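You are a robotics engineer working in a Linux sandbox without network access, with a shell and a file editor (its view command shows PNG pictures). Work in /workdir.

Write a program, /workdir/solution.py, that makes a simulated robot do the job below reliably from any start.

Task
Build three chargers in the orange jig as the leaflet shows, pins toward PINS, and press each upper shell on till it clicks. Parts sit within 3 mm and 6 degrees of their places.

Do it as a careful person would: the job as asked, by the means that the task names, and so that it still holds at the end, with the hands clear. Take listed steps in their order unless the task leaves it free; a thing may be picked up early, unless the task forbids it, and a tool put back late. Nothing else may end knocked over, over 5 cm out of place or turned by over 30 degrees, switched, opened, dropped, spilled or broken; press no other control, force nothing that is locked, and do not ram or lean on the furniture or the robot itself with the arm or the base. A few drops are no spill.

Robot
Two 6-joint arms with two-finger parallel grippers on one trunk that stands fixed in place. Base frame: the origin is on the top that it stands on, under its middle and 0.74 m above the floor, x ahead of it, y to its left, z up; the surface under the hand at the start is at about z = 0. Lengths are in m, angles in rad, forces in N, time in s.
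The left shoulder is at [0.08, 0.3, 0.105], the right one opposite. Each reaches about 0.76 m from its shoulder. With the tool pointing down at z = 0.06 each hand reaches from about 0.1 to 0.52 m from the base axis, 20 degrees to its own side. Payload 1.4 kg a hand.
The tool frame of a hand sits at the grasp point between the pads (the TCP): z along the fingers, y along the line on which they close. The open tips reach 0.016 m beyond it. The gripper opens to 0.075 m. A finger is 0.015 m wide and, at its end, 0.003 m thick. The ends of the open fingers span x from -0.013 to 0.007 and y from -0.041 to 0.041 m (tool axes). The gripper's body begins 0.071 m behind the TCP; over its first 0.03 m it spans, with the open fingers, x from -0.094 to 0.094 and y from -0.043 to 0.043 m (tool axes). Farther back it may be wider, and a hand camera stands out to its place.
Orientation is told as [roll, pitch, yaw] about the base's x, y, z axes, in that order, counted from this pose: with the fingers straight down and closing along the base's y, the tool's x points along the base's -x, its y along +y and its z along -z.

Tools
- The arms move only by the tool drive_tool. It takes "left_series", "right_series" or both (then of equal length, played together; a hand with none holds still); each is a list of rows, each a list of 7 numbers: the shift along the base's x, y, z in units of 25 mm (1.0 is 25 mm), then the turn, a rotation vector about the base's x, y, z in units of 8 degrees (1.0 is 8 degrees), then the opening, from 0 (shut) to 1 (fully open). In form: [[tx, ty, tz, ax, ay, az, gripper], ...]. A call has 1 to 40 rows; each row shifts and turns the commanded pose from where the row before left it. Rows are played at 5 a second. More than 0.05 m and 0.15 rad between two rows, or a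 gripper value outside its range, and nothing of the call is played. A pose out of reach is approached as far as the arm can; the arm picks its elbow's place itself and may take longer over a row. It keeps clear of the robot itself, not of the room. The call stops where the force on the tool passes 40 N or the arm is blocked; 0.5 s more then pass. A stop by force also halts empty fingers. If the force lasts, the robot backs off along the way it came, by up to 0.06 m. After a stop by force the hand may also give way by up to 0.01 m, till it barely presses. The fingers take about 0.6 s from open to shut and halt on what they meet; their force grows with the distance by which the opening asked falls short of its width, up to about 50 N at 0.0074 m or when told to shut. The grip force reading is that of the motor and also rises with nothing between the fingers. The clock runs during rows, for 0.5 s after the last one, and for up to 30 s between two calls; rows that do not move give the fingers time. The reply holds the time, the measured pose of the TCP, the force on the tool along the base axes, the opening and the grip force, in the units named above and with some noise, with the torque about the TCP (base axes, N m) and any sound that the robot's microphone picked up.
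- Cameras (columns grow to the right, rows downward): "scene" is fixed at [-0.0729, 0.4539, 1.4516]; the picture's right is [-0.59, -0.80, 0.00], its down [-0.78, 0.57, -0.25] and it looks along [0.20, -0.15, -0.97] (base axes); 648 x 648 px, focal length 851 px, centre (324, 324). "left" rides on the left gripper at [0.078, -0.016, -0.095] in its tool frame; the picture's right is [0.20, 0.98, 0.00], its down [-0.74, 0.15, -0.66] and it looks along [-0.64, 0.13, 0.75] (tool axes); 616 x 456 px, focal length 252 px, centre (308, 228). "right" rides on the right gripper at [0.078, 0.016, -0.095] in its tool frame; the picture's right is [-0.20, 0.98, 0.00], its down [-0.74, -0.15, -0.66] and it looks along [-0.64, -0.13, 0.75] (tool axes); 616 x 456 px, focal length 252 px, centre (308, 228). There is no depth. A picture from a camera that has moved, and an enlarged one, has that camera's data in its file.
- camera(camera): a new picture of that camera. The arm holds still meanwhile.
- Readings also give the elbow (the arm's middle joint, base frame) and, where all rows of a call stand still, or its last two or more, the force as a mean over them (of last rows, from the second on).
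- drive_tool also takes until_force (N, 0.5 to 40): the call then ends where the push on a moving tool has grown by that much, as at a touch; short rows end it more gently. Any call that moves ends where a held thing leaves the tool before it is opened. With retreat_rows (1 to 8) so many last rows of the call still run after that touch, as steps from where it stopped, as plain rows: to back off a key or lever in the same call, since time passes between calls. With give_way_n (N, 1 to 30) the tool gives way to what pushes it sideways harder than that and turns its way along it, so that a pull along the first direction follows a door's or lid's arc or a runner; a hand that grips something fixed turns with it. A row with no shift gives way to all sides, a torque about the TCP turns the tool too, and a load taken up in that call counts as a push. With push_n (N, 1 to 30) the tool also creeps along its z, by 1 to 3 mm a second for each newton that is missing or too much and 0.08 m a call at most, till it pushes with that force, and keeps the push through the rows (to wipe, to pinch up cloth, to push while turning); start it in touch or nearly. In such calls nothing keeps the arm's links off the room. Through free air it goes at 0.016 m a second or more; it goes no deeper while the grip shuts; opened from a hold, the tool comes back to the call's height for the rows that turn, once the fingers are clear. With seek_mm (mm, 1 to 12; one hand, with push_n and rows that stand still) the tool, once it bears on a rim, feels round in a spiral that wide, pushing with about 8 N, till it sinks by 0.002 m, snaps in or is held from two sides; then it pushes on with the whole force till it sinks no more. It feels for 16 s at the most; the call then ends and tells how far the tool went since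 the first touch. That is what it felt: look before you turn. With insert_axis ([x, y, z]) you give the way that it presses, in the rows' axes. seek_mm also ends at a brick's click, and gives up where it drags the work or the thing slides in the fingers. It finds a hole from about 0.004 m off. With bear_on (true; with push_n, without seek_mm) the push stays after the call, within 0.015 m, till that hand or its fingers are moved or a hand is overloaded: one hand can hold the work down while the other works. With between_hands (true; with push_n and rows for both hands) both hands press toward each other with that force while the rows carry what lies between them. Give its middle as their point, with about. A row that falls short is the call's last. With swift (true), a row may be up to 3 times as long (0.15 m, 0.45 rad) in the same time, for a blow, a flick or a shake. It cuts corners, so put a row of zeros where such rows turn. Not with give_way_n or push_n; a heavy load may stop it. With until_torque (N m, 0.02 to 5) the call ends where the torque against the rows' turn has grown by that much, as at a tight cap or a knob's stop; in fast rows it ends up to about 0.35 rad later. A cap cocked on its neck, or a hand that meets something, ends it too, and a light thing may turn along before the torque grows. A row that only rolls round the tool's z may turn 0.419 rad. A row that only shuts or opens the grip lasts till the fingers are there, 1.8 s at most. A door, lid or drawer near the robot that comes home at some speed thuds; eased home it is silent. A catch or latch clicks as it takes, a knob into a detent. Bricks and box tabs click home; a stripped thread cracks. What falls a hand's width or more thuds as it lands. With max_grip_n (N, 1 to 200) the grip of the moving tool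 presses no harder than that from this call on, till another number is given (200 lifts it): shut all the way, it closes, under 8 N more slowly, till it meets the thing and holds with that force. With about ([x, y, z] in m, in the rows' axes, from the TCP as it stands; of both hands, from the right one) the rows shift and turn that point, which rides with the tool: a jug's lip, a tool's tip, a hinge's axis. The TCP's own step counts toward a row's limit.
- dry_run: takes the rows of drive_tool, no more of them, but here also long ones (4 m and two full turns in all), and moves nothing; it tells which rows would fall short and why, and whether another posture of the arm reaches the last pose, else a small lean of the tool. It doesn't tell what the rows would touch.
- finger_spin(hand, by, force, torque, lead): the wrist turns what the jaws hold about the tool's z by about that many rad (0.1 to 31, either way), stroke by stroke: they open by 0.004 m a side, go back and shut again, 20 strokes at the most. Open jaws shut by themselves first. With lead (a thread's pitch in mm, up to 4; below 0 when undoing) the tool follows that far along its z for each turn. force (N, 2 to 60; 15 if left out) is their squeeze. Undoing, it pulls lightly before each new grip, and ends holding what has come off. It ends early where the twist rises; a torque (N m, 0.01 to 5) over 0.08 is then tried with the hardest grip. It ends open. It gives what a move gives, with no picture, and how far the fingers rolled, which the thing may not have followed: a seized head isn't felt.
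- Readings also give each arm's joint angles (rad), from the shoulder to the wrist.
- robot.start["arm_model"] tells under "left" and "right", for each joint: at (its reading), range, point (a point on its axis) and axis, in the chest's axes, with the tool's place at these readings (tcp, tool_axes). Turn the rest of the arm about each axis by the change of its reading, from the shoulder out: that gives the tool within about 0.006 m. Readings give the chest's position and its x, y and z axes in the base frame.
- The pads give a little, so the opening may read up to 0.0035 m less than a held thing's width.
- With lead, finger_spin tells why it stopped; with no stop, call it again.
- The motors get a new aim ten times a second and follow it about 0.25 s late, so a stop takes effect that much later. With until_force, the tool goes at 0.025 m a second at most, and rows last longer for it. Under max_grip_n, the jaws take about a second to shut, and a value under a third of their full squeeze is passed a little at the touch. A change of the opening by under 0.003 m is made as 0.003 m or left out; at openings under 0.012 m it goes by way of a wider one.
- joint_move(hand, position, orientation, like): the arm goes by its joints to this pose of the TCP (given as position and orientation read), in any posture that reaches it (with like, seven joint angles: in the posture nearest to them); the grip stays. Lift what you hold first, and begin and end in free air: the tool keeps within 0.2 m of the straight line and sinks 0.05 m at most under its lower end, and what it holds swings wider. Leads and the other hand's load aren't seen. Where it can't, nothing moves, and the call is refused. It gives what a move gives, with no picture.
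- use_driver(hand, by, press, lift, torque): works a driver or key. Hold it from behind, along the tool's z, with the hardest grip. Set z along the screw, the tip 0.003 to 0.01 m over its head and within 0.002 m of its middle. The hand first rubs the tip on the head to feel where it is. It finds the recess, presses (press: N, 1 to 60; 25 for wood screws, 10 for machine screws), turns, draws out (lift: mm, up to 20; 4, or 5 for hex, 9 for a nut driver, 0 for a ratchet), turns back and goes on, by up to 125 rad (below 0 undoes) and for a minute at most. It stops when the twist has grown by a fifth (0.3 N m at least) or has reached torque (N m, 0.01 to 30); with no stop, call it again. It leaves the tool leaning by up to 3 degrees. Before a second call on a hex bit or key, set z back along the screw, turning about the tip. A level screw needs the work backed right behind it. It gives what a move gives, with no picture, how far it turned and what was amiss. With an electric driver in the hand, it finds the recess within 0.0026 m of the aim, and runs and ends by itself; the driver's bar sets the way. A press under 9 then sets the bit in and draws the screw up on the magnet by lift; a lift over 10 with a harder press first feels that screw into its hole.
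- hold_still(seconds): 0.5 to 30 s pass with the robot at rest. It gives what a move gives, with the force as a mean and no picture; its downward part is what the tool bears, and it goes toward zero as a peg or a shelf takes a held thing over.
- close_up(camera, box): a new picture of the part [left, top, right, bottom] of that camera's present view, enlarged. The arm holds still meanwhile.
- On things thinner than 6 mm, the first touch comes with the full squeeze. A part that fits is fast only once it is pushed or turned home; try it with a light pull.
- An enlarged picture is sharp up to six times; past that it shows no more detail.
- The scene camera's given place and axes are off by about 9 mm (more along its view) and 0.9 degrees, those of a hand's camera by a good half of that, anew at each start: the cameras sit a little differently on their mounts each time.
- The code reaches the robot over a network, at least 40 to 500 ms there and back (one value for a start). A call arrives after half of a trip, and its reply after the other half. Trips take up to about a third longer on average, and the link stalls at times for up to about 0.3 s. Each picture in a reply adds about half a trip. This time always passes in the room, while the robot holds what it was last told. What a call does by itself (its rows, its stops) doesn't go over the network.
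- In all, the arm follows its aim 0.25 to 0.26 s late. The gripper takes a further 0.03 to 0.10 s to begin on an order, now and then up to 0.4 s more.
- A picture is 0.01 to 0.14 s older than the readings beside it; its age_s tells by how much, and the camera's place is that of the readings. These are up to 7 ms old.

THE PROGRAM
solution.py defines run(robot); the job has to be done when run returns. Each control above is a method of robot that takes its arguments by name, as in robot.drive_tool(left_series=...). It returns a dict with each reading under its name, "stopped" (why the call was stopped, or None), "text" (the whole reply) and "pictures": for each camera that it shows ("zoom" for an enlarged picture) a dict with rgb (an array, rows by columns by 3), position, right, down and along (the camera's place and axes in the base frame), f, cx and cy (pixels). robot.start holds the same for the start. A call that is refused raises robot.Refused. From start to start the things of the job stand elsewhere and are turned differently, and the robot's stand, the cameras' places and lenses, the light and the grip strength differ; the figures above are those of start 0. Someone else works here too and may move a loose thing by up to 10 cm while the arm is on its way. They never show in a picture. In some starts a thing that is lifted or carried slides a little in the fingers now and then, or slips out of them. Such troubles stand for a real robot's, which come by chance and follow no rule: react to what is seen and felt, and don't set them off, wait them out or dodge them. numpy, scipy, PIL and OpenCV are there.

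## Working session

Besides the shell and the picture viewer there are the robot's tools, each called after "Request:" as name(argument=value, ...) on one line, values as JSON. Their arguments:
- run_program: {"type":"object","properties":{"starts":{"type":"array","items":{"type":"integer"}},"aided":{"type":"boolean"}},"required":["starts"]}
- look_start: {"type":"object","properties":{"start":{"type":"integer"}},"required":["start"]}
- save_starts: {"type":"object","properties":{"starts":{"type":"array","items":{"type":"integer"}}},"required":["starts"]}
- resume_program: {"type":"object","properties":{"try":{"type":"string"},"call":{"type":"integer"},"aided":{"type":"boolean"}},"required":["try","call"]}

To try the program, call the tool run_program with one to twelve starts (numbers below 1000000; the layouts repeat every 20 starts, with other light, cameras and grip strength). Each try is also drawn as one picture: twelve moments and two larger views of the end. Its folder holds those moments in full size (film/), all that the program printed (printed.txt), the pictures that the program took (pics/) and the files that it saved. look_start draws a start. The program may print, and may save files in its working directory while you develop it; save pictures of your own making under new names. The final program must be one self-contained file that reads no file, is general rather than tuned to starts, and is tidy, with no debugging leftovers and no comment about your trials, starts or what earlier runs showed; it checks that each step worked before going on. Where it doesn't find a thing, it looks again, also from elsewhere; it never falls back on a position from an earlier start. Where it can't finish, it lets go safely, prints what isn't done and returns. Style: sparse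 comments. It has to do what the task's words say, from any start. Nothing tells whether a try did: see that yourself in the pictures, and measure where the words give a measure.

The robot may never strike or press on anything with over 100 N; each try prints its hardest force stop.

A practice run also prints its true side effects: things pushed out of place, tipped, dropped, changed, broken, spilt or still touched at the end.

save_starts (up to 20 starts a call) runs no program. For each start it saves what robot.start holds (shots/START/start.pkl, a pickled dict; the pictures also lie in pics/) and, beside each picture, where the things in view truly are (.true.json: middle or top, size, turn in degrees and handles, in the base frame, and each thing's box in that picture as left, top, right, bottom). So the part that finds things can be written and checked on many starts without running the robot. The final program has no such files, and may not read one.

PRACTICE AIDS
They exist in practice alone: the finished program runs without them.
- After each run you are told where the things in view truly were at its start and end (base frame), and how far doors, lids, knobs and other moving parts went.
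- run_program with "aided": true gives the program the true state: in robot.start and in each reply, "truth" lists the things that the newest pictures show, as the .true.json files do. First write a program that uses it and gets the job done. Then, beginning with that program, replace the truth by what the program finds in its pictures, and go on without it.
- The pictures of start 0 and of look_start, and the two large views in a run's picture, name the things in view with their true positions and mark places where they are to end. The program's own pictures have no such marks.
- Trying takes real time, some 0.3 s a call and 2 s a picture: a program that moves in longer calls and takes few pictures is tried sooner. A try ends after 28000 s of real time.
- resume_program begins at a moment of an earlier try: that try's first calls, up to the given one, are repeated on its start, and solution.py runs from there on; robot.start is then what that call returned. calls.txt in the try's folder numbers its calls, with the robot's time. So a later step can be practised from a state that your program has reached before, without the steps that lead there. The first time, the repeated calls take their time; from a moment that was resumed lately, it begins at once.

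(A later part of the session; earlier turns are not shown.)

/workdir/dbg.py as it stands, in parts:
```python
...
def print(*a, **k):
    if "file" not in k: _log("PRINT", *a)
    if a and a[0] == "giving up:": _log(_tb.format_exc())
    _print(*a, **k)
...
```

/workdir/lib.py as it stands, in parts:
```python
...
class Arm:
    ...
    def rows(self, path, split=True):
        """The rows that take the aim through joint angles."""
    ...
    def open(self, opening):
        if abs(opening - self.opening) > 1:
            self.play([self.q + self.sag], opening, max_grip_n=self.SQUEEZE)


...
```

Request:
run_program(starts=[147,148,149,150,151,152,153,154,155,156,157,158])

```text
start 147: the program ran to its end; ended at 1201 s after 832 calls; force stops 0; side effects: none; picture: runs/037_start147/film.png
truly, at the start (base frame, m): lower shell middle [0.26, 0.256, 0.009], turned -72.0 degrees; charger board middle [0.372, 0.292, 0.013], turned -72.0 degrees; pin block middle [0.39, -0.158, 0.014], turned -100.0 degrees; port block middle [0.439, 0.314, 0.014], turned -72.0 degrees; heat shield middle [0.455, -0.169, 0.013], turned -100.0 degrees; lower shell middle [0.237, 0.328, 0.009], turned -72.0 degrees; charger board middle [0.349, 0.365, 0.013], turned -72.0 degrees; pin block middle [0.377, -0.233, 0.014], turned -100.0 degrees; port block middle [0.416, 0.386, 0.014], turned -72.0 degrees; heat shield middle [0.442, -0.244, 0.013], turned -100.0 degrees; lower shell middle [0.213, 0.4, 0.009], turned -72.0 degrees; charger board middle [0.325, 0.437, 0.013], turned -72.0 degrees; pin block middle [0.365, -0.308, 0.014], turned -100.0 degrees; port block middle [0.392, 0.459, 0.014], turned -72.0 degrees; heat shield middle [0.429,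 -0.319, 0.013], turned -100.0 degrees; upper shell middle [0.287, -0.141, 0.013], turned -100.0 degrees
truly, at the end (base frame, m): lower shell middle [0.305, -0.028, 0.017], turned -90.0 degrees; pin block middle [0.361, 0.128, 0.024], turned -90.0 degrees; heat shield middle [0.298, 0.127, 0.026], turned -90.0 degrees; lower shell middle [0.305, 0.05, 0.017], turned -90.0 degrees; pin block middle [0.361, 0.05, 0.024], turned -90.0 degrees; port block middle [0.257, 0.05, 0.024], turned -90.0 degrees; lower shell middle [0.305, 0.128, 0.017], turned -90.0 degrees; charger board middle [0.305, 0.127, 0.023], turned -90.0 degrees; port block middle [0.257, 0.127, 0.024], turned -90.0 degrees; upper shell middle [0.305, 0.128, 0.031], turned -90.0 degrees; upper shell middle [0.305, 0.05, 0.031], turned -90.0 degrees; upper shell middle [0.305, -0.028, 0.031], turned -90.0 degrees; load stick middle [0.263, 0.592, 0.033], turned 90.0 degrees; black kitting tray middle [0.308, 0.351, 0.005], turned -72.0 degrees; load stick middle [0.314, 0.592, 0.033], turned 90.0 degrees; load stick middle [0.365, 0.592, 0.033], turned 90.0 degrees
the port block isn't where it was; trying again
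charger 1: done
charger 2: done
charger 3: done

start 148: the program ran to its end; ended at 1241 s after 779 calls; force stops 0; side effects: none; picture: runs/037_start148/film.png
truly, at the start (base frame, m): lower shell middle [0.222, 0.354, 0.009], turned -98.0 degrees; charger board middle [0.338, 0.338, 0.013], turned -98.0 degrees; pin block middle [0.29, -0.038, 0.014], turned -87.0 degrees; port block middle [0.408, 0.329, 0.014], turned -98.0 degrees; heat shield middle [0.355, -0.034, 0.013], turned -87.0 degrees; lower shell middle [0.232, 0.43, 0.009], turned -98.0 degrees; charger board middle [0.349, 0.414, 0.013], turned -98.0 degrees; pin block middle [0.294, -0.114, 0.014], turned -87.0 degrees; port block middle [0.419, 0.404, 0.014], turned -98.0 degrees; heat shield middle [0.36, -0.11, 0.013], turned -87.0 degrees; lower shell middle [0.242, 0.505, 0.009], turned -98.0 degrees; charger board middle [0.359, 0.489, 0.013], turned -98.0 degrees; pin block middle [0.299, -0.19, 0.014], turned -87.0 degrees; port block middle [0.429, 0.48, 0.014], turned -98.0 degrees; heat shield middle [0.364, -0.186, 0.013], turned -87.0 degrees; upper shell middle [0.186, -0.044, 0.013], turned -87.0 degrees
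truly, at the end (base frame, m): lower shell middle [0.305, 0.072, 0.017], turned -90.0 degrees; pin block middle [0.361, 0.229, 0.024], turned -90.0 degrees; heat shield middle [0.297, 0.228, 0.026], turned -90.0 degrees; lower shell middle [0.305, 0.15, 0.017], turned -90.0 degrees; charger board middle [0.305, 0.15, 0.023], turned -90.0 degrees; pin block middle [0.361, 0.15, 0.024], turned -90.0 degrees; port block middle [0.257, 0.15, 0.024], turned -89.0 degrees; lower shell middle [0.305, 0.228, 0.017], turned -90.0 degrees; charger board middle [0.305, 0.229, 0.023], turned -90.0 degrees; pin block middle [0.361, 0.073, 0.024], turned -90.0 degrees; port block middle [0.257, 0.228, 0.024], turned -90.0 degrees; upper shell middle [0.305, 0.228, 0.031], turned -90.0 degrees; upper shell middle [0.305, 0.15, 0.031], turned -90.0 degrees; upper shell middle [0.305, 0.072, 0.031], turned -90.0 degrees; black kitting tray middle [0.306, 0.42, 0.005], turned -98.0 degrees; load stick middle [0.263, 0.692, 0.033], turned 90.0 degrees
charger 1: done
charger 2: done
charger 3: done

start 149: the program ran to its end; ended at 1332 s after 859 calls; force stops 0; side effects: none; picture: runs/037_start149/film.png
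truly, at the start (base frame, m): lower shell middle [0.247, 0.296, 0.009], turned -102.0 degrees; charger board middle [0.362, 0.271, 0.013], turned -102.0 degrees; pin block middle [0.327, -0.168, 0.014], turned -73.0 degrees; port block middle [0.432, 0.257, 0.014], turned -102.0 degrees; heat shield middle [0.39, -0.149, 0.013], turned -73.0 degrees; lower shell middle [0.263, 0.37, 0.009], turned -102.0 degrees; charger board middle [0.378, 0.346, 0.013], turned -102.0 degrees; pin block middle [0.35, -0.241, 0.014], turned -73.0 degrees; port block middle [0.447, 0.331, 0.014], turned -102.0 degrees; heat shield middle [0.412, -0.221, 0.013], turned -73.0 degrees; lower shell middle [0.278, 0.444, 0.009], turned -102.0 degrees; charger board middle [0.394, 0.42, 0.013], turned -102.0 degrees; pin block middle [0.372, -0.313, 0.014], turned -73.0 degrees; port block middle [0.463, 0.406, 0.014], turned -102.0 degrees; heat shield middle [0.435, -0.294, 0.013], turned -73.0 degrees; upper shell middle [0.228, -0.199, 0.013], turned -73.0 degrees
truly, at the end (base frame, m): lower shell middle [0.305, -0.028, 0.017], turned -90.0 degrees; pin block middle [0.361, 0.128, 0.024], turned -90.0 degrees; port block middle [0.257, -0.028, 0.024], turned -90.0 degrees; lower shell middle [0.305, 0.05, 0.017], turned -90.0 degrees; pin block middle [0.361, 0.051, 0.024], turned -90.0 degrees; port block middle [0.257, 0.05, 0.024], turned -90.0 degrees; lower shell middle [0.305, 0.128, 0.017], turned -90.0 degrees; charger board middle [0.306, 0.127, 0.023], turned -90.0 degrees; port block middle [0.257, 0.128, 0.024], turned -90.0 degrees; upper shell middle [0.305, 0.128, 0.031], turned -90.0 degrees; upper shell middle [0.305, 0.05, 0.031], turned -90.0 degrees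; upper shell middle [0.305, -0.028, 0.031], turned -90.0 degrees; load stick middle [0.263, 0.592, 0.033], turned 90.0 degrees; black kitting tray middle [0.336, 0.355, 0.005], turned -102.0 degrees; load stick middle [0.314, 0.592, 0.033], turned 90.0 degrees; load stick middle [0.365, 0.592, 0.033], turned 90.0 degrees
the heat shield has shifted; trying again
charger 1: done
charger 2: done
charger 3: done

start 150: the program ran to its end; ended at 1259 s after 961 calls; force stops 0; side effects: none; picture: runs/037_start150/film.png
truly, at the start (base frame, m): lower shell middle [0.225, 0.288, 0.009], turned -95.0 degrees; charger board middle [0.343, 0.278, 0.013], turned -95.0 degrees; pin block middle [0.395, -0.196, 0.014], turned -107.0 degrees; port block middle [0.413, 0.272, 0.014], turned -95.0 degrees; heat shield middle [0.458, -0.215, 0.013], turned -107.0 degrees; lower shell middle [0.232, 0.363, 0.009], turned -95.0 degrees; charger board middle [0.349, 0.354, 0.013], turned -95.0 degrees; pin block middle [0.374, -0.269, 0.014], turned -107.0 degrees; port block middle [0.42, 0.348, 0.014], turned -95.0 degrees; heat shield middle [0.436, -0.287, 0.013], turned -107.0 degrees; lower shell middle [0.238, 0.439, 0.009], turned -95.0 degrees; charger board middle [0.356, 0.429, 0.013], turned -95.0 degrees; pin block middle [0.352, -0.342, 0.014], turned -107.0 degrees; port block middle [0.426, 0.424, 0.014], turned -95.0 degrees; heat shield middle [0.415, -0.36, 0.013], turned -107.0 degrees; upper shell middle [0.295, -0.166, 0.013], turned -107.0 degrees
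truly, at the end (base frame, m): lower shell middle [0.305, 0.05, 0.017], turned -90.0 degrees; pin block middle [0.361, 0.128, 0.024], turned -90.0 degrees; heat shield middle [0.297, 0.128, 0.026], turned -90.0 degrees; lower shell middle [0.305, -0.028, 0.017], turned -90.0 degrees; pin block middle [0.361, 0.05, 0.024], turned -90.0 degrees; port block middle [0.256, 0.05, 0.024], turned -90.0 degrees; lower shell middle [0.305, 0.128, 0.017], turned -90.0 degrees; charger board middle [0.304, 0.128, 0.023], turned -90.0 degrees; port block middle [0.256, 0.128, 0.024], turned -90.0 degrees; upper shell middle [0.305, 0.128, 0.031], turned -90.0 degrees; upper shell middle [0.305, 0.05, 0.031], turned -90.0 degrees; upper shell middle [0.305, -0.028, 0.031], turned -90.0 degrees; load stick middle [0.263, 0.592, 0.033], turned 90.0 degrees; black kitting tray middle [0.306, 0.357, 0.005], turned -95.0 degrees; load stick middle [0.314, 0.592, 0.033], turned 90.0 degrees; load stick middle [0.365, 0.592, 0.033], turned 90.0 degrees
the board isn't where it was; trying again
the heat shield isn't where it was; trying again
charger 1: done
charger 2: done
charger 3: done

start 151: the program ran to its end; ended at 1039 s after 731 calls; force stops 0; side effects: none; picture: runs/037_start151/film.png
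truly, at the start (base frame, m): lower shell middle [0.174, 0.481, 0.009], turned -101.0 degrees; charger board middle [0.29, 0.459, 0.013], turned -101.0 degrees; pin block middle [0.327, -0.007, 0.014], turned -100.0 degrees; port block middle [0.359, 0.446, 0.014], turned -101.0 degrees; heat shield middle [0.392, -0.019, 0.013], turned -100.0 degrees; lower shell middle [0.188, 0.555, 0.009], turned -101.0 degrees; charger board middle [0.304, 0.534, 0.013], turned -101.0 degrees; pin block middle [0.313, -0.082, 0.014], turned -100.0 degrees; port block middle [0.373, 0.521, 0.014], turned -101.0 degrees; heat shield middle [0.378, -0.094, 0.013], turned -100.0 degrees; lower shell middle [0.202, 0.63, 0.009], turned -101.0 degrees; charger board middle [0.318, 0.608, 0.013], turned -101.0 degrees; pin block middle [0.3, -0.156, 0.014], turned -100.0 degrees; port block middle [0.387, 0.595, 0.014], turned -101.0 degrees; heat shield middle [0.364, -0.168, 0.013], turned -100.0 degrees; upper shell middle [0.224, 0.012, 0.013], turned -100.0 degrees
truly, at the end (base frame, m): lower shell middle [0.305, 0.172, 0.017], turned -90.0 degrees; charger board middle [0.305, 0.171, 0.023], turned -90.0 degrees; pin block middle [0.361, 0.329, 0.024], turned -90.0 degrees; port block middle [0.257, 0.171, 0.024], turned -90.0 degrees; heat shield middle [0.297, 0.329, 0.026], turned -90.0 degrees; lower shell middle [0.305, 0.25, 0.017], turned -90.0 degrees; charger board middle [0.305, 0.249, 0.023], turned -90.0 degrees; pin block middle [0.361, 0.25, 0.024], turned -90.0 degrees; port block middle [0.258, 0.25, 0.024], turned -90.0 degrees; heat shield middle [0.298, 0.172, 0.026], turned -90.0 degrees; lower shell middle [0.305, 0.328, 0.017], turned -90.0 degrees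; charger board middle [0.305, 0.328, 0.023], turned -90.0 degrees; pin block middle [0.361, 0.171, 0.024], turned -90.0 degrees; heat shield middle [0.299, 0.249, 0.026], turned -90.0 degrees; upper shell middle [0.305, 0.328, 0.031], turned -90.0 degrees; upper shell middle [0.305, 0.25, 0.031], turned -90.0 degrees
the port block isn't where it was; trying again
charger 1: done
charger 2: done
charger 3: done

start 152: the program ran to its end; ended at 1550 s after 845 calls; force stops 0; side effects: none; picture: runs/037_start152/film.png
truly, at the start (base frame, m): lower shell middle [0.301, 0.122, 0.009], turned -70.0 degrees; charger board middle [0.411, 0.163, 0.013], turned -70.0 degrees; pin block middle [0.324, -0.313, 0.014], turned -89.0 degrees; port block middle [0.478, 0.188, 0.014], turned -70.0 degrees; heat shield middle [0.389, -0.311, 0.013], turned -89.0 degrees; lower shell middle [0.274, 0.193, 0.009], turned -70.0 degrees; charger board middle [0.385, 0.234, 0.013], turned -70.0 degrees; pin block middle [0.326, -0.389, 0.014], turned -89.0 degrees; port block middle [0.451, 0.259, 0.014], turned -70.0 degrees; heat shield middle [0.391, -0.387, 0.013], turned -89.0 degrees; lower shell middle [0.248, 0.265, 0.009], turned -70.0 degrees; charger board middle [0.359, 0.306, 0.013], turned -70.0 degrees; pin block middle [0.327, -0.465, 0.014], turned -89.0 degrees; port block middle [0.425, 0.33, 0.014], turned -70.0 degrees; heat shield middle [0.393, -0.463, 0.013], turned -89.0 degrees; upper shell middle [0.22, -0.315, 0.013], turned -89.0 degrees
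truly, at the end (base frame, m): lower shell middle [0.305, -0.1, 0.017], turned -90.0 degrees; pin block middle [0.36, -0.023, 0.024], turned -90.0 degrees; heat shield middle [0.296, -0.023, 0.026], turned -90.0 degrees; lower shell middle [0.305, -0.178, 0.017], turned -90.0 degrees; pin block middle [0.36, -0.1, 0.024], turned -90.0 degrees; port block middle [0.257, -0.1, 0.024], turned -90.0 degrees; lower shell middle [0.305, -0.022, 0.017], turned -90.0 degrees; charger board middle [0.304, -0.022, 0.023], turned -90.0 degrees; port block middle [0.256, -0.023, 0.024], turned -90.0 degrees; upper shell middle [0.305, -0.022, 0.031], turned -90.0 degrees; upper shell middle [0.305, -0.1, 0.031], turned -90.0 degrees; upper shell middle [0.305, -0.178, 0.031], turned -90.0 degrees; load stick middle [0.263, 0.442, 0.033], turned 90.0 degrees; load stick middle [0.263, 0.499, 0.033], turned 90.0 degrees; load stick middle [0.314, 0.442, 0.033], turned 90.0 degrees; load stick middle [0.314, 0.499, 0.033], turned 90.0 degrees
charger 1: done
charger 2: done
charger 3: done

start 153: the program ran to its end; ended at 1022 s after 792 calls; force stops 0; side effects: none; picture: runs/037_start153/film.png
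truly, at the start (base frame, m): lower shell middle [0.246, 0.229, 0.009], turned -82.0 degrees; charger board middle [0.363, 0.246, 0.013], turned -82.0 degrees; pin block middle [0.318, -0.15, 0.014], turned -77.0 degrees; port block middle [0.433, 0.256, 0.014], turned -82.0 degrees; heat shield middle [0.382, -0.136, 0.013], turned -77.0 degrees; lower shell middle [0.235, 0.304, 0.009], turned -82.0 degrees; charger board middle [0.352, 0.321, 0.013], turned -82.0 degrees; pin block middle [0.335, -0.224, 0.014], turned -77.0 degrees; port block middle [0.421, 0.332, 0.014], turned -82.0 degrees; heat shield middle [0.399, -0.21, 0.013], turned -77.0 degrees; lower shell middle [0.224, 0.379, 0.009], turned -82.0 degrees; charger board middle [0.34, 0.396, 0.013], turned -82.0 degrees; pin block middle [0.352, -0.299, 0.014], turned -77.0 degrees; port block middle [0.41, 0.407, 0.014], turned -82.0 degrees; heat shield middle [0.416, -0.284, 0.013], turned -77.0 degrees; upper shell middle [0.216, -0.174, 0.013], turned -77.0 degrees
truly, at the end (base frame, m): lower shell middle [0.305, -0.028, 0.017], turned -90.0 degrees; pin block middle [0.361, 0.128, 0.024], turned -90.0 degrees; port block middle [0.257, -0.028, 0.024], turned -90.0 degrees; lower shell middle [0.305, 0.05, 0.017], turned -90.0 degrees; pin block middle [0.361, 0.05, 0.024], turned -90.0 degrees; port block middle [0.257, 0.051, 0.024], turned -90.0 degrees; lower shell middle [0.305, 0.128, 0.017], turned -90.0 degrees; charger board middle [0.305, 0.128, 0.023], turned -90.0 degrees; pin block middle [0.361, -0.028, 0.024], turned -90.0 degrees; port block middle [0.256, 0.128, 0.024], turned -90.0 degrees; upper shell middle [0.305, 0.128, 0.031], turned -90.0 degrees; upper shell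 middle [0.305, 0.05, 0.031], turned -90.0 degrees; upper shell middle [0.305, -0.028, 0.031], turned -90.0 degrees; load stick middle [0.263, 0.592, 0.033], turned 90.0 degrees; black kitting tray middle [0.309, 0.315, 0.005], turned -82.0 degrees; load stick middle [0.314, 0.592, 0.033], turned 90.0 degrees
charger 1: done
charger 2: done
charger 3: done

start 154: the program ran to its end; ended at 1390 s after 1004 calls; force stops 0; side effects: none; picture: runs/037_start154/film.png
truly, at the start (base frame, m): lower shell middle [0.212, 0.401, 0.009], turned -99.0 degrees; charger board middle [0.329, 0.383, 0.013], turned -99.0 degrees; pin block middle [0.366, -0.099, 0.014], turned -88.0 degrees; port block middle [0.399, 0.372, 0.014], turned -99.0 degrees; heat shield middle [0.432, -0.097, 0.013], turned -88.0 degrees; lower shell middle [0.224, 0.476, 0.009], turned -99.0 degrees; charger board middle [0.341, 0.458, 0.013], turned -99.0 degrees; pin block middle [0.369, -0.175, 0.014], turned -88.0 degrees; port block middle [0.41, 0.447, 0.014], turned -99.0 degrees; heat shield middle [0.435, -0.173, 0.013], turned -88.0 degrees; lower shell middle [0.236, 0.551, 0.009], turned -99.0 degrees; charger board middle [0.352, 0.533, 0.013], turned -99.0 degrees; pin block middle [0.372, -0.251, 0.014], turned -88.0 degrees; port block middle [0.422, 0.522, 0.014], turned -99.0 degrees; heat shield middle [0.438, -0.248, 0.013], turned -88.0 degrees; upper shell middle [0.262, -0.103, 0.013], turned -88.0 degrees
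truly, at the end (base frame, m): lower shell middle [0.305, 0.072, 0.017], turned -90.0 degrees; pin block middle [0.362, 0.15, 0.024], turned -90.0 degrees; port block middle [0.257, 0.073, 0.024], turned -90.0 degrees; lower shell middle [0.305, 0.15, 0.017], turned -90.0 degrees; charger board middle [0.305, 0.15, 0.023], turned -90.0 degrees; port block middle [0.257, 0.15, 0.024], turned -91.0 degrees; heat shield middle [0.298, 0.15, 0.026], turned -90.0 degrees; lower shell middle [0.305, 0.228, 0.017], turned -90.0 degrees; pin block middle [0.361, 0.072, 0.024], turned -91.0 degrees; port block middle [0.257, 0.228, 0.024], turned -89.0 degrees; upper shell middle [0.305, 0.228, 0.031], turned -90.0 degrees; upper shell middle [0.305, 0.15, 0.031], turned -90.0 degrees; upper shell middle [0.305, 0.072, 0.031], turned -90.0 degrees; black kitting tray middle [0.298, 0.465, 0.005], turned -99.0 degrees; grey kitting tray middle [0.34, -0.176, 0.005], turned -88.0 degrees; load holder middle [0.34, 0.72, 0.007], turned -90.0 degrees
the port block isn't where it was; trying again
the port block isn't where it was; trying again
charger 1: done
charger 2: done
charger 3: done

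start 155: the program ran to its end; ended at 908 s after 650 calls; force stops 0; side effects: none; picture: runs/037_start155/film.png
truly, at the start (base frame, m): lower shell middle [0.211, 0.452, 0.009], turned -83.0 degrees; charger board middle [0.329, 0.466, 0.013], turned -83.0 degrees; pin block middle [0.292, 0.027, 0.014], turned -107.0 degrees; port block middle [0.399, 0.475, 0.014], turned -83.0 degrees; heat shield middle [0.354, 0.007, 0.013], turned -107.0 degrees; lower shell middle [0.202, 0.527, 0.009], turned -83.0 degrees; charger board middle [0.319, 0.541, 0.013], turned -83.0 degrees; pin block middle [0.269, -0.046, 0.014], turned -107.0 degrees; port block middle [0.389, 0.55, 0.014], turned -83.0 degrees; heat shield middle [0.332, -0.066, 0.013], turned -107.0 degrees; lower shell middle [0.193, 0.603, 0.009], turned -83.0 degrees; charger board middle [0.31, 0.617, 0.013], turned -83.0 degrees; pin block middle [0.246, -0.118, 0.014], turned -107.0 degrees; port block middle [0.38, 0.625, 0.014], turned -83.0 degrees; heat shield middle [0.309, -0.138, 0.013], turned -107.0 degrees; upper shell middle [0.192, 0.058, 0.013], turned -107.0 degrees
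truly, at the end (base frame, m): lower shell middle [0.305, 0.172, 0.017], turned -90.0 degrees; charger board middle [0.305, 0.172, 0.023], turned -90.0 degrees; pin block middle [0.361, 0.328, 0.024], turned -90.0 degrees; port block middle [0.257, 0.171, 0.024], turned -90.0 degrees; lower shell middle [0.305, 0.25, 0.017], turned -90.0 degrees; charger board middle [0.306, 0.251, 0.023], turned -90.0 degrees; pin block middle [0.361, 0.251, 0.024], turned -90.0 degrees; port block middle [0.257, 0.25, 0.024], turned -90.0 degrees; heat shield middle [0.297, 0.25, 0.026], turned -90.0 degrees; lower shell middle [0.305, 0.328, 0.017], turned -90.0 degrees; pin block middle [0.361, 0.172, 0.024], turned -90.0 degrees; heat shield middle [0.297, 0.171, 0.026], turned -90.0 degrees; upper shell middle [0.305, 0.328, 0.031], turned -90.0 degrees; upper shell middle [0.305, 0.25, 0.031], turned -90.0 degrees; upper shell middle [0.305, 0.172, 0.031], turned -90.0 degrees; black kitting tray middle [0.277, 0.536, 0.005], turned -83.0 degrees
charger 1: done
charger 2: done
charger 3: done

start 156: the program ran to its end; ended at 986 s after 695 calls; force stops 0; side effects: none; picture: runs/037_start156/film.png
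truly, at the start (base frame, m): lower shell middle [0.248, 0.436, 0.009], turned -61.0 degrees; charger board middle [0.352, 0.493, 0.013], turned -61.0 degrees; pin block middle [0.349, 0.061, 0.014], turned -86.0 degrees; port block middle [0.414, 0.526, 0.014], turned -61.0 degrees; heat shield middle [0.414, 0.066, 0.013], turned -86.0 degrees; lower shell middle [0.212, 0.503, 0.009], turned -61.0 degrees; charger board middle [0.315, 0.559, 0.013], turned -61.0 degrees; pin block middle [0.355, -0.014, 0.014], turned -86.0 degrees; port block middle [0.377, 0.593, 0.014], turned -61.0 degrees; heat shield middle [0.42, -0.009, 0.013], turned -86.0 degrees; lower shell middle [0.175, 0.569, 0.009], turned -61.0 degrees; charger board middle [0.279, 0.626, 0.013], turned -61.0 degrees; pin block middle [0.361, -0.09, 0.014], turned -86.0 degrees; port block middle [0.341, 0.66, 0.014], turned -61.0 degrees; heat shield middle [0.426, -0.085, 0.013], turned -86.0 degrees; upper shell middle [0.245, 0.053, 0.013], turned -86.0 degrees
truly, at the end (base frame, m): lower shell middle [0.305, 0.172, 0.017], turned -90.0 degrees; charger board middle [0.304, 0.172, 0.023], turned -90.0 degrees; pin block middle [0.361, 0.328, 0.024], turned -90.0 degrees; port block middle [0.257, 0.172, 0.024], turned -90.0 degrees; heat shield middle [0.298, 0.328, 0.026], turned -90.0 degrees; lower shell middle [0.305, 0.25, 0.017], turned -90.0 degrees; charger board middle [0.304, 0.25, 0.023], turned -90.0 degrees; pin block middle [0.361, 0.25, 0.024], turned -90.0 degrees; port block middle [0.257, 0.249, 0.024], turned -90.0 degrees; heat shield middle [0.297, 0.25, 0.026], turned -90.0 degrees; lower shell middle [0.305, 0.328, 0.017], turned -90.0 degrees; charger board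 middle [0.305, 0.328, 0.023], turned -90.0 degrees; pin block middle [0.361, 0.172, 0.024], turned -90.0 degrees; port block middle [0.257, 0.329, 0.024], turned -89.0 degrees; heat shield middle [0.298, 0.171, 0.026], turned -90.0 degrees; upper shell middle [0.305, 0.328, 0.031], turned -90.0 degrees
charger 1: done
charger 2: done
charger 3: done

start 157: the program ran to its end; ended at 1306 s after 865 calls; force stops 0; side effects: none; picture: runs/037_start157/film.png
truly, at the start (base frame, m): lower shell middle [0.211, 0.366, 0.009], turned -105.0 degrees; charger board middle [0.325, 0.335, 0.013], turned -105.0 degrees; pin block middle [0.387, -0.115, 0.014], turned -86.0 degrees; port block middle [0.393, 0.316, 0.014], turned -105.0 degrees; heat shield middle [0.452, -0.111, 0.013], turned -86.0 degrees; lower shell middle [0.231, 0.439, 0.009], turned -105.0 degrees; charger board middle [0.345, 0.408, 0.013], turned -105.0 degrees; pin block middle [0.392, -0.191, 0.014], turned -86.0 degrees; port block middle [0.413, 0.39, 0.014], turned -105.0 degrees; heat shield middle [0.457, -0.186, 0.013], turned -86.0 degrees; lower shell middle [0.251, 0.512, 0.009], turned -105.0 degrees; charger board middle [0.365, 0.481, 0.013], turned -105.0 degrees; pin block middle [0.397, -0.266, 0.014], turned -86.0 degrees; port block middle [0.433, 0.463, 0.014], turned -105.0 degrees; heat shield middle [0.462, -0.262, 0.013], turned -86.0 degrees; upper shell middle [0.283, -0.121, 0.013], turned -86.0 degrees
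truly, at the end (base frame, m): lower shell middle [0.305, 0.022, 0.017], turned -90.0 degrees; pin block middle [0.361, 0.101, 0.024], turned -90.0 degrees; port block middle [0.257, 0.022, 0.024], turned -90.0 degrees; heat shield middle [0.296, 0.178, 0.026], turned -90.0 degrees; lower shell middle [0.305, 0.1, 0.017], turned -90.0 degrees; pin block middle [0.361, 0.178, 0.024], turned -90.0 degrees; port block middle [0.257, 0.1, 0.024], turned -90.0 degrees; lower shell middle [0.305, 0.178, 0.017], turned -90.0 degrees; charger board middle [0.305, 0.178, 0.023], turned -90.0 degrees; pin block middle [0.361, 0.022, 0.024], turned -90.0 degrees; port block middle [0.257, 0.178, 0.024], turned -90.0 degrees; upper shell middle [0.305, 0.178, 0.031], turned -90.0 degrees; upper shell middle [0.305, 0.1, 0.031], turned -90.0 degrees; upper shell middle [0.305, 0.022, 0.031], turned -90.0 degrees; black kitting tray middle [0.303, 0.419, 0.005], turned -105.0 degrees; load stick middle [0.263, 0.642, 0.033], turned 90.0 degrees
charger 1: done
charger 2: done
charger 3: done

start 158: the program ran to its end; ended at 1065 s after 781 calls; force stops 0; side effects: none; picture: runs/037_start158/film.png
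truly, at the start (base frame, m): lower shell middle [0.282, 0.222, 0.009], turned -77.0 degrees; charger board middle [0.397, 0.248, 0.013], turned -77.0 degrees; pin block middle [0.362, -0.234, 0.014], turned -102.0 degrees; port block middle [0.466, 0.263, 0.014], turned -77.0 degrees; heat shield middle [0.426, -0.248, 0.013], turned -102.0 degrees; lower shell middle [0.266, 0.297, 0.009], turned -77.0 degrees; charger board middle [0.381, 0.322, 0.013], turned -77.0 degrees; pin block middle [0.346, -0.309, 0.014], turned -102.0 degrees; port block middle [0.45, 0.337, 0.014], turned -77.0 degrees; heat shield middle [0.41, -0.323, 0.013], turned -102.0 degrees; lower shell middle [0.249, 0.371, 0.009], turned -77.0 degrees; charger board middle [0.364, 0.396, 0.013], turned -77.0 degrees; pin block middle [0.33, -0.383, 0.014], turned -102.0 degrees; port block middle [0.433, 0.412, 0.014], turned -77.0 degrees; heat shield middle [0.393, -0.397, 0.013], turned -102.0 degrees; upper shell middle [0.26, -0.212, 0.013], turned -102.0 degrees
truly, at the end (base frame, m): lower shell middle [0.305, -0.078, 0.017], turned -90.0 degrees; pin block middle [0.361, 0.078, 0.024], turned -90.0 degrees; port block middle [0.257, -0.078, 0.024], turned -90.0 degrees; lower shell middle [0.305, 0.0, 0.017], turned -90.0 degrees; pin block middle [0.361, 0.0, 0.024], turned -90.0 degrees; port block middle [0.257, 0.0, 0.024], turned -89.0 degrees; lower shell middle [0.305, 0.078, 0.017], turned -90.0 degrees; charger board middle [0.305, 0.078, 0.023], turned -90.0 degrees; pin block middle [0.361, -0.078, 0.024], turned -90.0 degrees; port block middle [0.257, 0.077, 0.024], turned -90.0 degrees; upper shell middle [0.305, 0.078, 0.031], turned -90.0 degrees; upper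 shell middle [0.305, 0.0, 0.031], turned -90.0 degrees; upper shell middle [0.305, -0.078, 0.031], turned -90.0 degrees; load stick middle [0.263, 0.542, 0.033], turned 90.0 degrees; load stick middle [0.314, 0.542, 0.033], turned 90.0 degrees; grey kitting tray middle [0.317, -0.302, 0.005], turned -102.0 degrees
the pin block isn't where it was; trying again
charger 1: done
charger 2: done
charger 3: done
```

View /workdir/runs/037_start151/film.png

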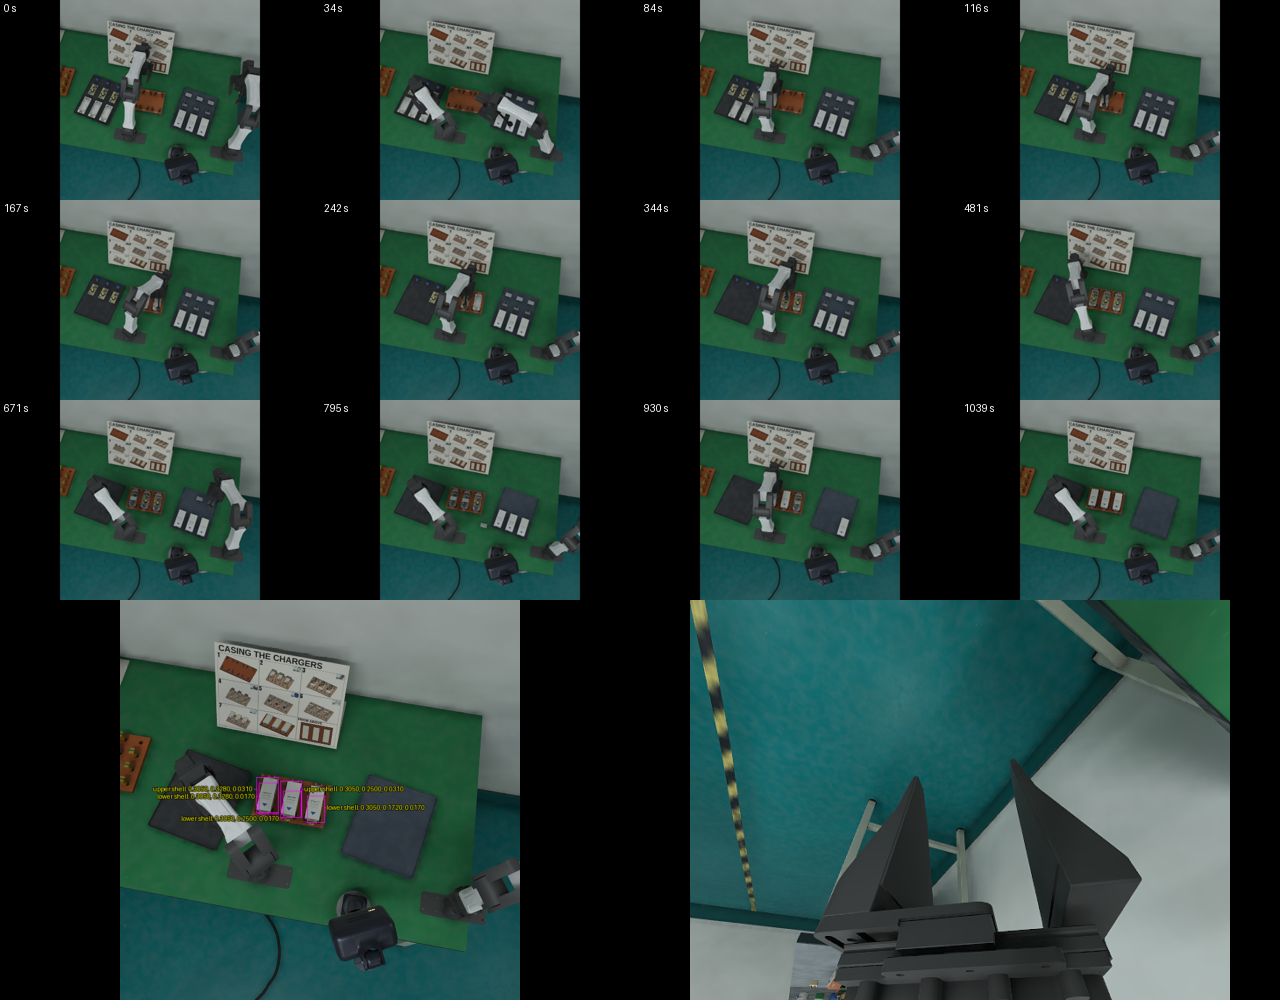

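View /workdir/runs/037_start156/film.png

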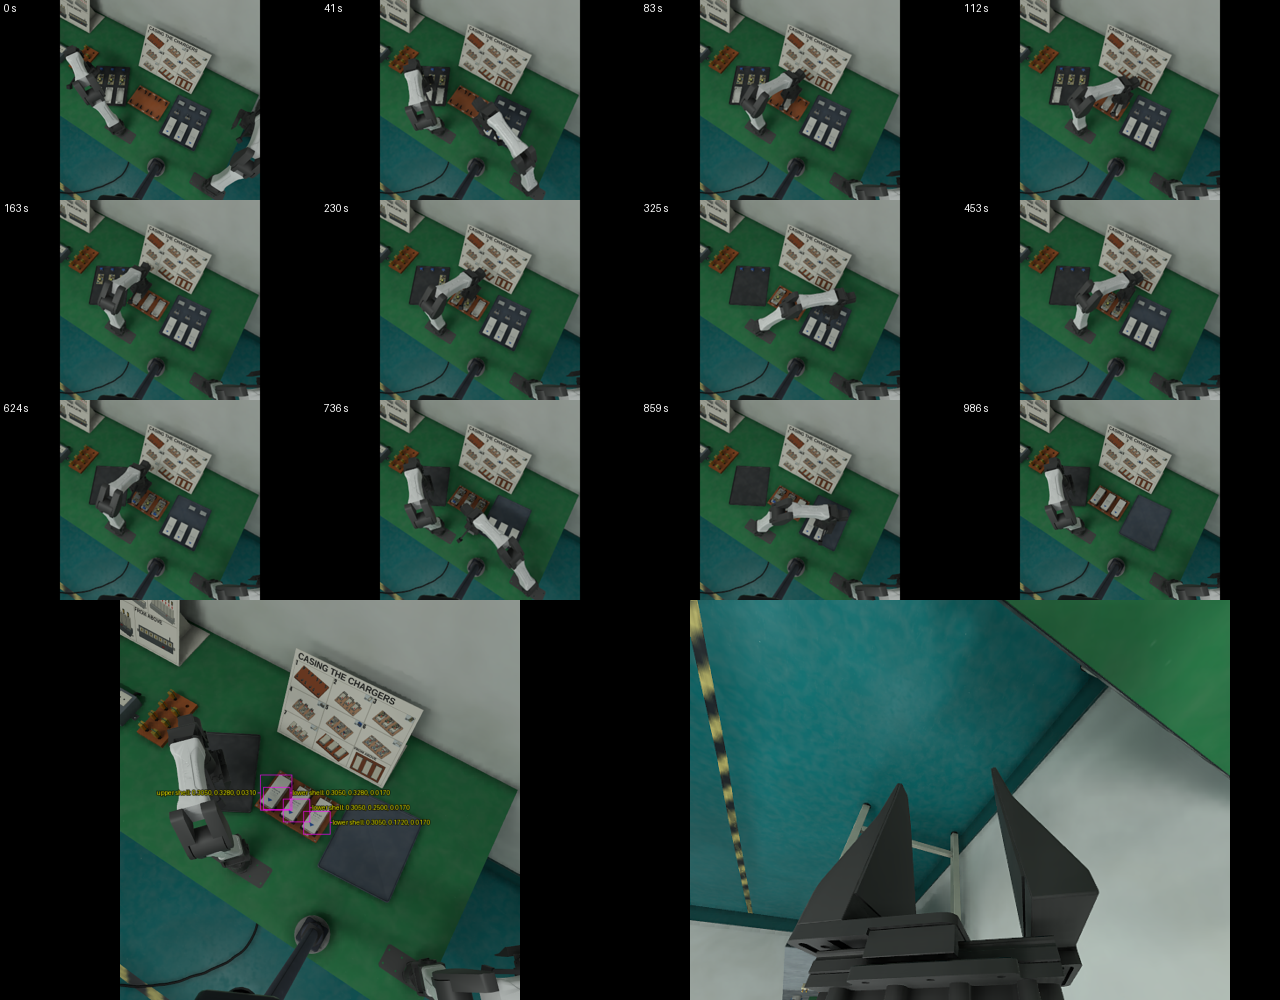

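```bash
cd /workdir; ls runs/037_start151 runs/037_start151/film; ls runs/037_start151/pics | tail -5; ls runs/037_start151/pics | wc -l; tail -5 runs/037_start151/calls.txt; cat runs/037_start154/printed.txt
```

```text
runs/037_start151:
calls.txt
film
film.png
pics
printed.txt
solution.py

runs/037_start151/film:
00_0s.png
01_34s.png
02_84s.png
03_116s.png
04_167s.png
05_242s.png
06_344s.png
07_481s.png
08_671s.png
09_795s.png
10_930s.png
11_1039s.png
767_zoom.png
770_zoom.json
770_zoom.png
779_zoom.json
779_zoom.png
438
727 1030.3 s close_up
728 1031.6 s drive_tool
729 1037.0 s drive_tool
730 1038.2 s drive_tool
731 1039.2 s drive_tool
the port block isn't where it was; trying again
the port block isn't where it was; trying again
charger 1: done
charger 2: done
charger 3: done
```

```bash
cd /workdir && cat > tmp/last.py <<'E'
import sys, glob, os, cv2, numpy as np
def lab(p, t, size=(400,296)):
    im=cv2.resize(cv2.imread(p), size); cv2.putText(im,t,(4,18),0,0.6,(0,255,255),2); return im
run=sys.argv[1]
ims=[]
for d in sorted(glob.glob(f'runs/{run}_start*')):
    ps=sorted(glob.glob(d+'/pics/*_zoom.png'), key=lambda p:int(os.path.basename(p).split('_')[0]))
    ims.append(lab(ps[-1], d.split('_')[-1]+' '+os.path.basename(ps[-1])))
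while len(ims)%4: ims.append(ims[0]*0)
cv2.imwrite('tmp/last.png', np.vstack([np.hstack(ims[i:i+4]) for i in range(0,len(ims),4)]))
E
python tmp/last.py 037
for s in 147 150 151 154 158; do echo == $s; python - <<E
import re
L=[l.split() for l in open('runs/037_start$s/calls.txt') if l[0].isdigit()]
k=''.join({'close_up':'z','camera':'c','drive_tool':'d','dry_run':'r'}.get(l[-1],'?') for l in L)
for m in re.finditer('zzd{1,4}c',k): print(L[m.start()], k[m.start()-4:m.end()+8])
E
done; ls runs/037_start147/pics | head -30 | tr '\n' ' '; head -12 runs/037_start147/calls.txt
```

```text
== 147
['329', '493.0', 's', 'close_up'] zddczzddcdcddcdcd
['348', '526.5', 's', 'close_up'] zrddzzddczrddzddd
== 150
['239', '304.0', 's', 'close_up'] dzddzzddczrzddzdd
['283', '356.6', 's', 'close_up'] dcdczzdczzdcdcdc
['287', '359.9', 's', 'close_up'] zzdczzdcdcdcdczz
['299', '381.7', 's', 'close_up'] dczzzzdczzddczzz
['303', '385.4', 's', 'close_up'] zzdczzddczzzrzzzr
['544', '710.3', 's', 'close_up'] rdddzzddczrzrzddz
== 151
['190', '278.2', 's', 'close_up'] zdczzzddczzzrzzzz
['367', '549.4', 's', 'close_up'] rdddzzddczzzddzdd
['402', '592.6', 's', 'close_up'] dzdczzdczdcdczdc
['421', '616.5', 's', 'close_up'] dcdczzdczrrrddzd
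== 154
['517', '681.9', 's', 'close_up'] rrddzzddczzzddzdd
['574', '763.8', 's', 'close_up'] dzddzzddczzddzddd
== 158
['308', '418.7', 's', 'close_up'] dzddzzddczddzddzd
['459', '645.5', 's', 'close_up'] dddczzdczdczddzd
000_left.json 000_left.png 000_right.json 000_right.png 000_scene.json 000_scene.png 002_zoom.json 002_zoom.png 004_zoom.json 004_zoom.png 007_zoom.json 007_zoom.png 011_zoom.json 011_zoom.png 013_zoom.json 013_zoom.png 015_zoom.json 015_zoom.png 018_scene.json 018_scene.png 020_left.json 020_left.png 022_left.json 022_left.png 025_left.json 025_left.png 028_left.json 028_left.png 030_left.json 030_left.png 1 1.0 s drive_tool
2 1.1 s close_up
3 4.0 s drive_tool
4 4.1 s close_up
5 5.4 s drive_tool
6 5.6 s close_up
7 9.7 s drive_tool
8 10.8 s drive_tool
9 11.0 s close_up
10 13.8 s drive_tool
11 13.9 s close_up
12 15.3 s drive_tool
```

View /workdir/tmp/last.png

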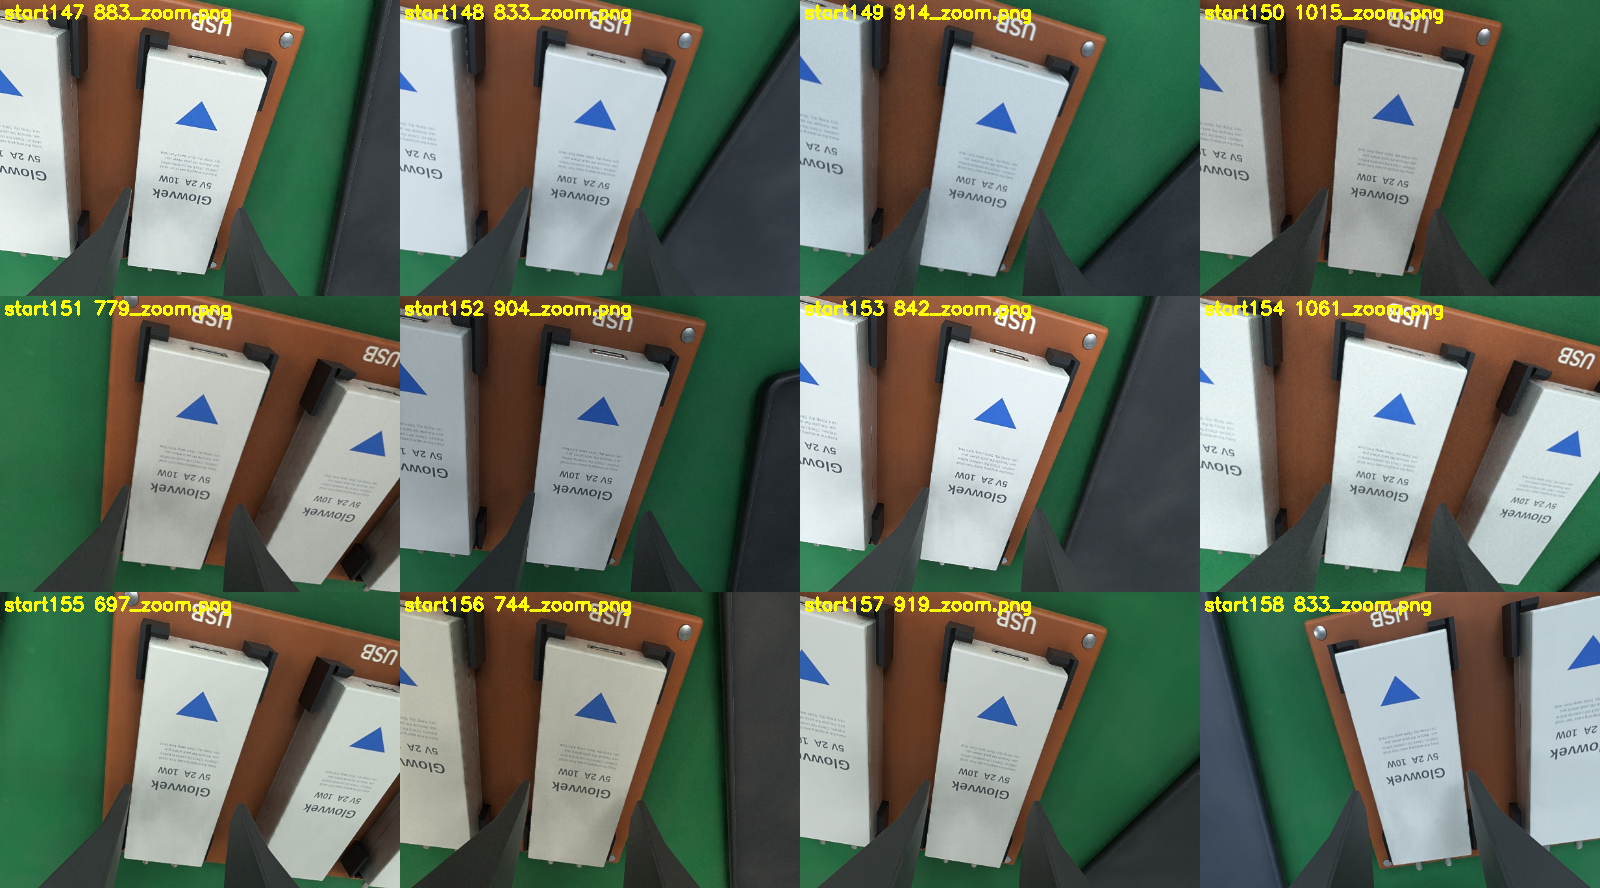

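```bash
cd /workdir && cat > tmp/at.py <<'E'
import sys, glob, os, cv2, numpy as np
def pics(d):
    L=[l.split() for l in open(d+'/calls.txt') if l[0].isdigit()]
    calls=[int(l[0]) for l in L if l[-1] in('camera','close_up')]
    ps=sorted([p for p in glob.glob(d+'/pics/*.png') if not os.path.basename(p).startswith('000')], key=lambda p:int(os.path.basename(p).split('_')[0]))
    assert len(ps)==len(calls),(len(ps),len(calls))
    return list(zip(calls,ps))
def lab(p, t, size=(400,296)):
    im=cv2.resize(cv2.imread(p), size); cv2.putText(im,t,(4,18),0,0.6,(0,255,255),2); return im
if __name__=='__main__':
    run=sys.argv[1]; rows=[]
    for a in sys.argv[2:]:
        s,c=a.split(':'); P=[x for x in pics(f'runs/{run}_start{s}') if x[0]>=int(c)][:4]
        rows.append(np.hstack([lab(p,f'{s} #{k}') for k,p in P]))
    cv2.imwrite('tmp/at.png',np.vstack(rows))
E
python tmp/at.py 037 147:348 150:239 150:544 151:367 && cp tmp/at.png tmp/at1.png && python tmp/at.py 037 154:517 154:574 158:308
```

```text
(no output)
```

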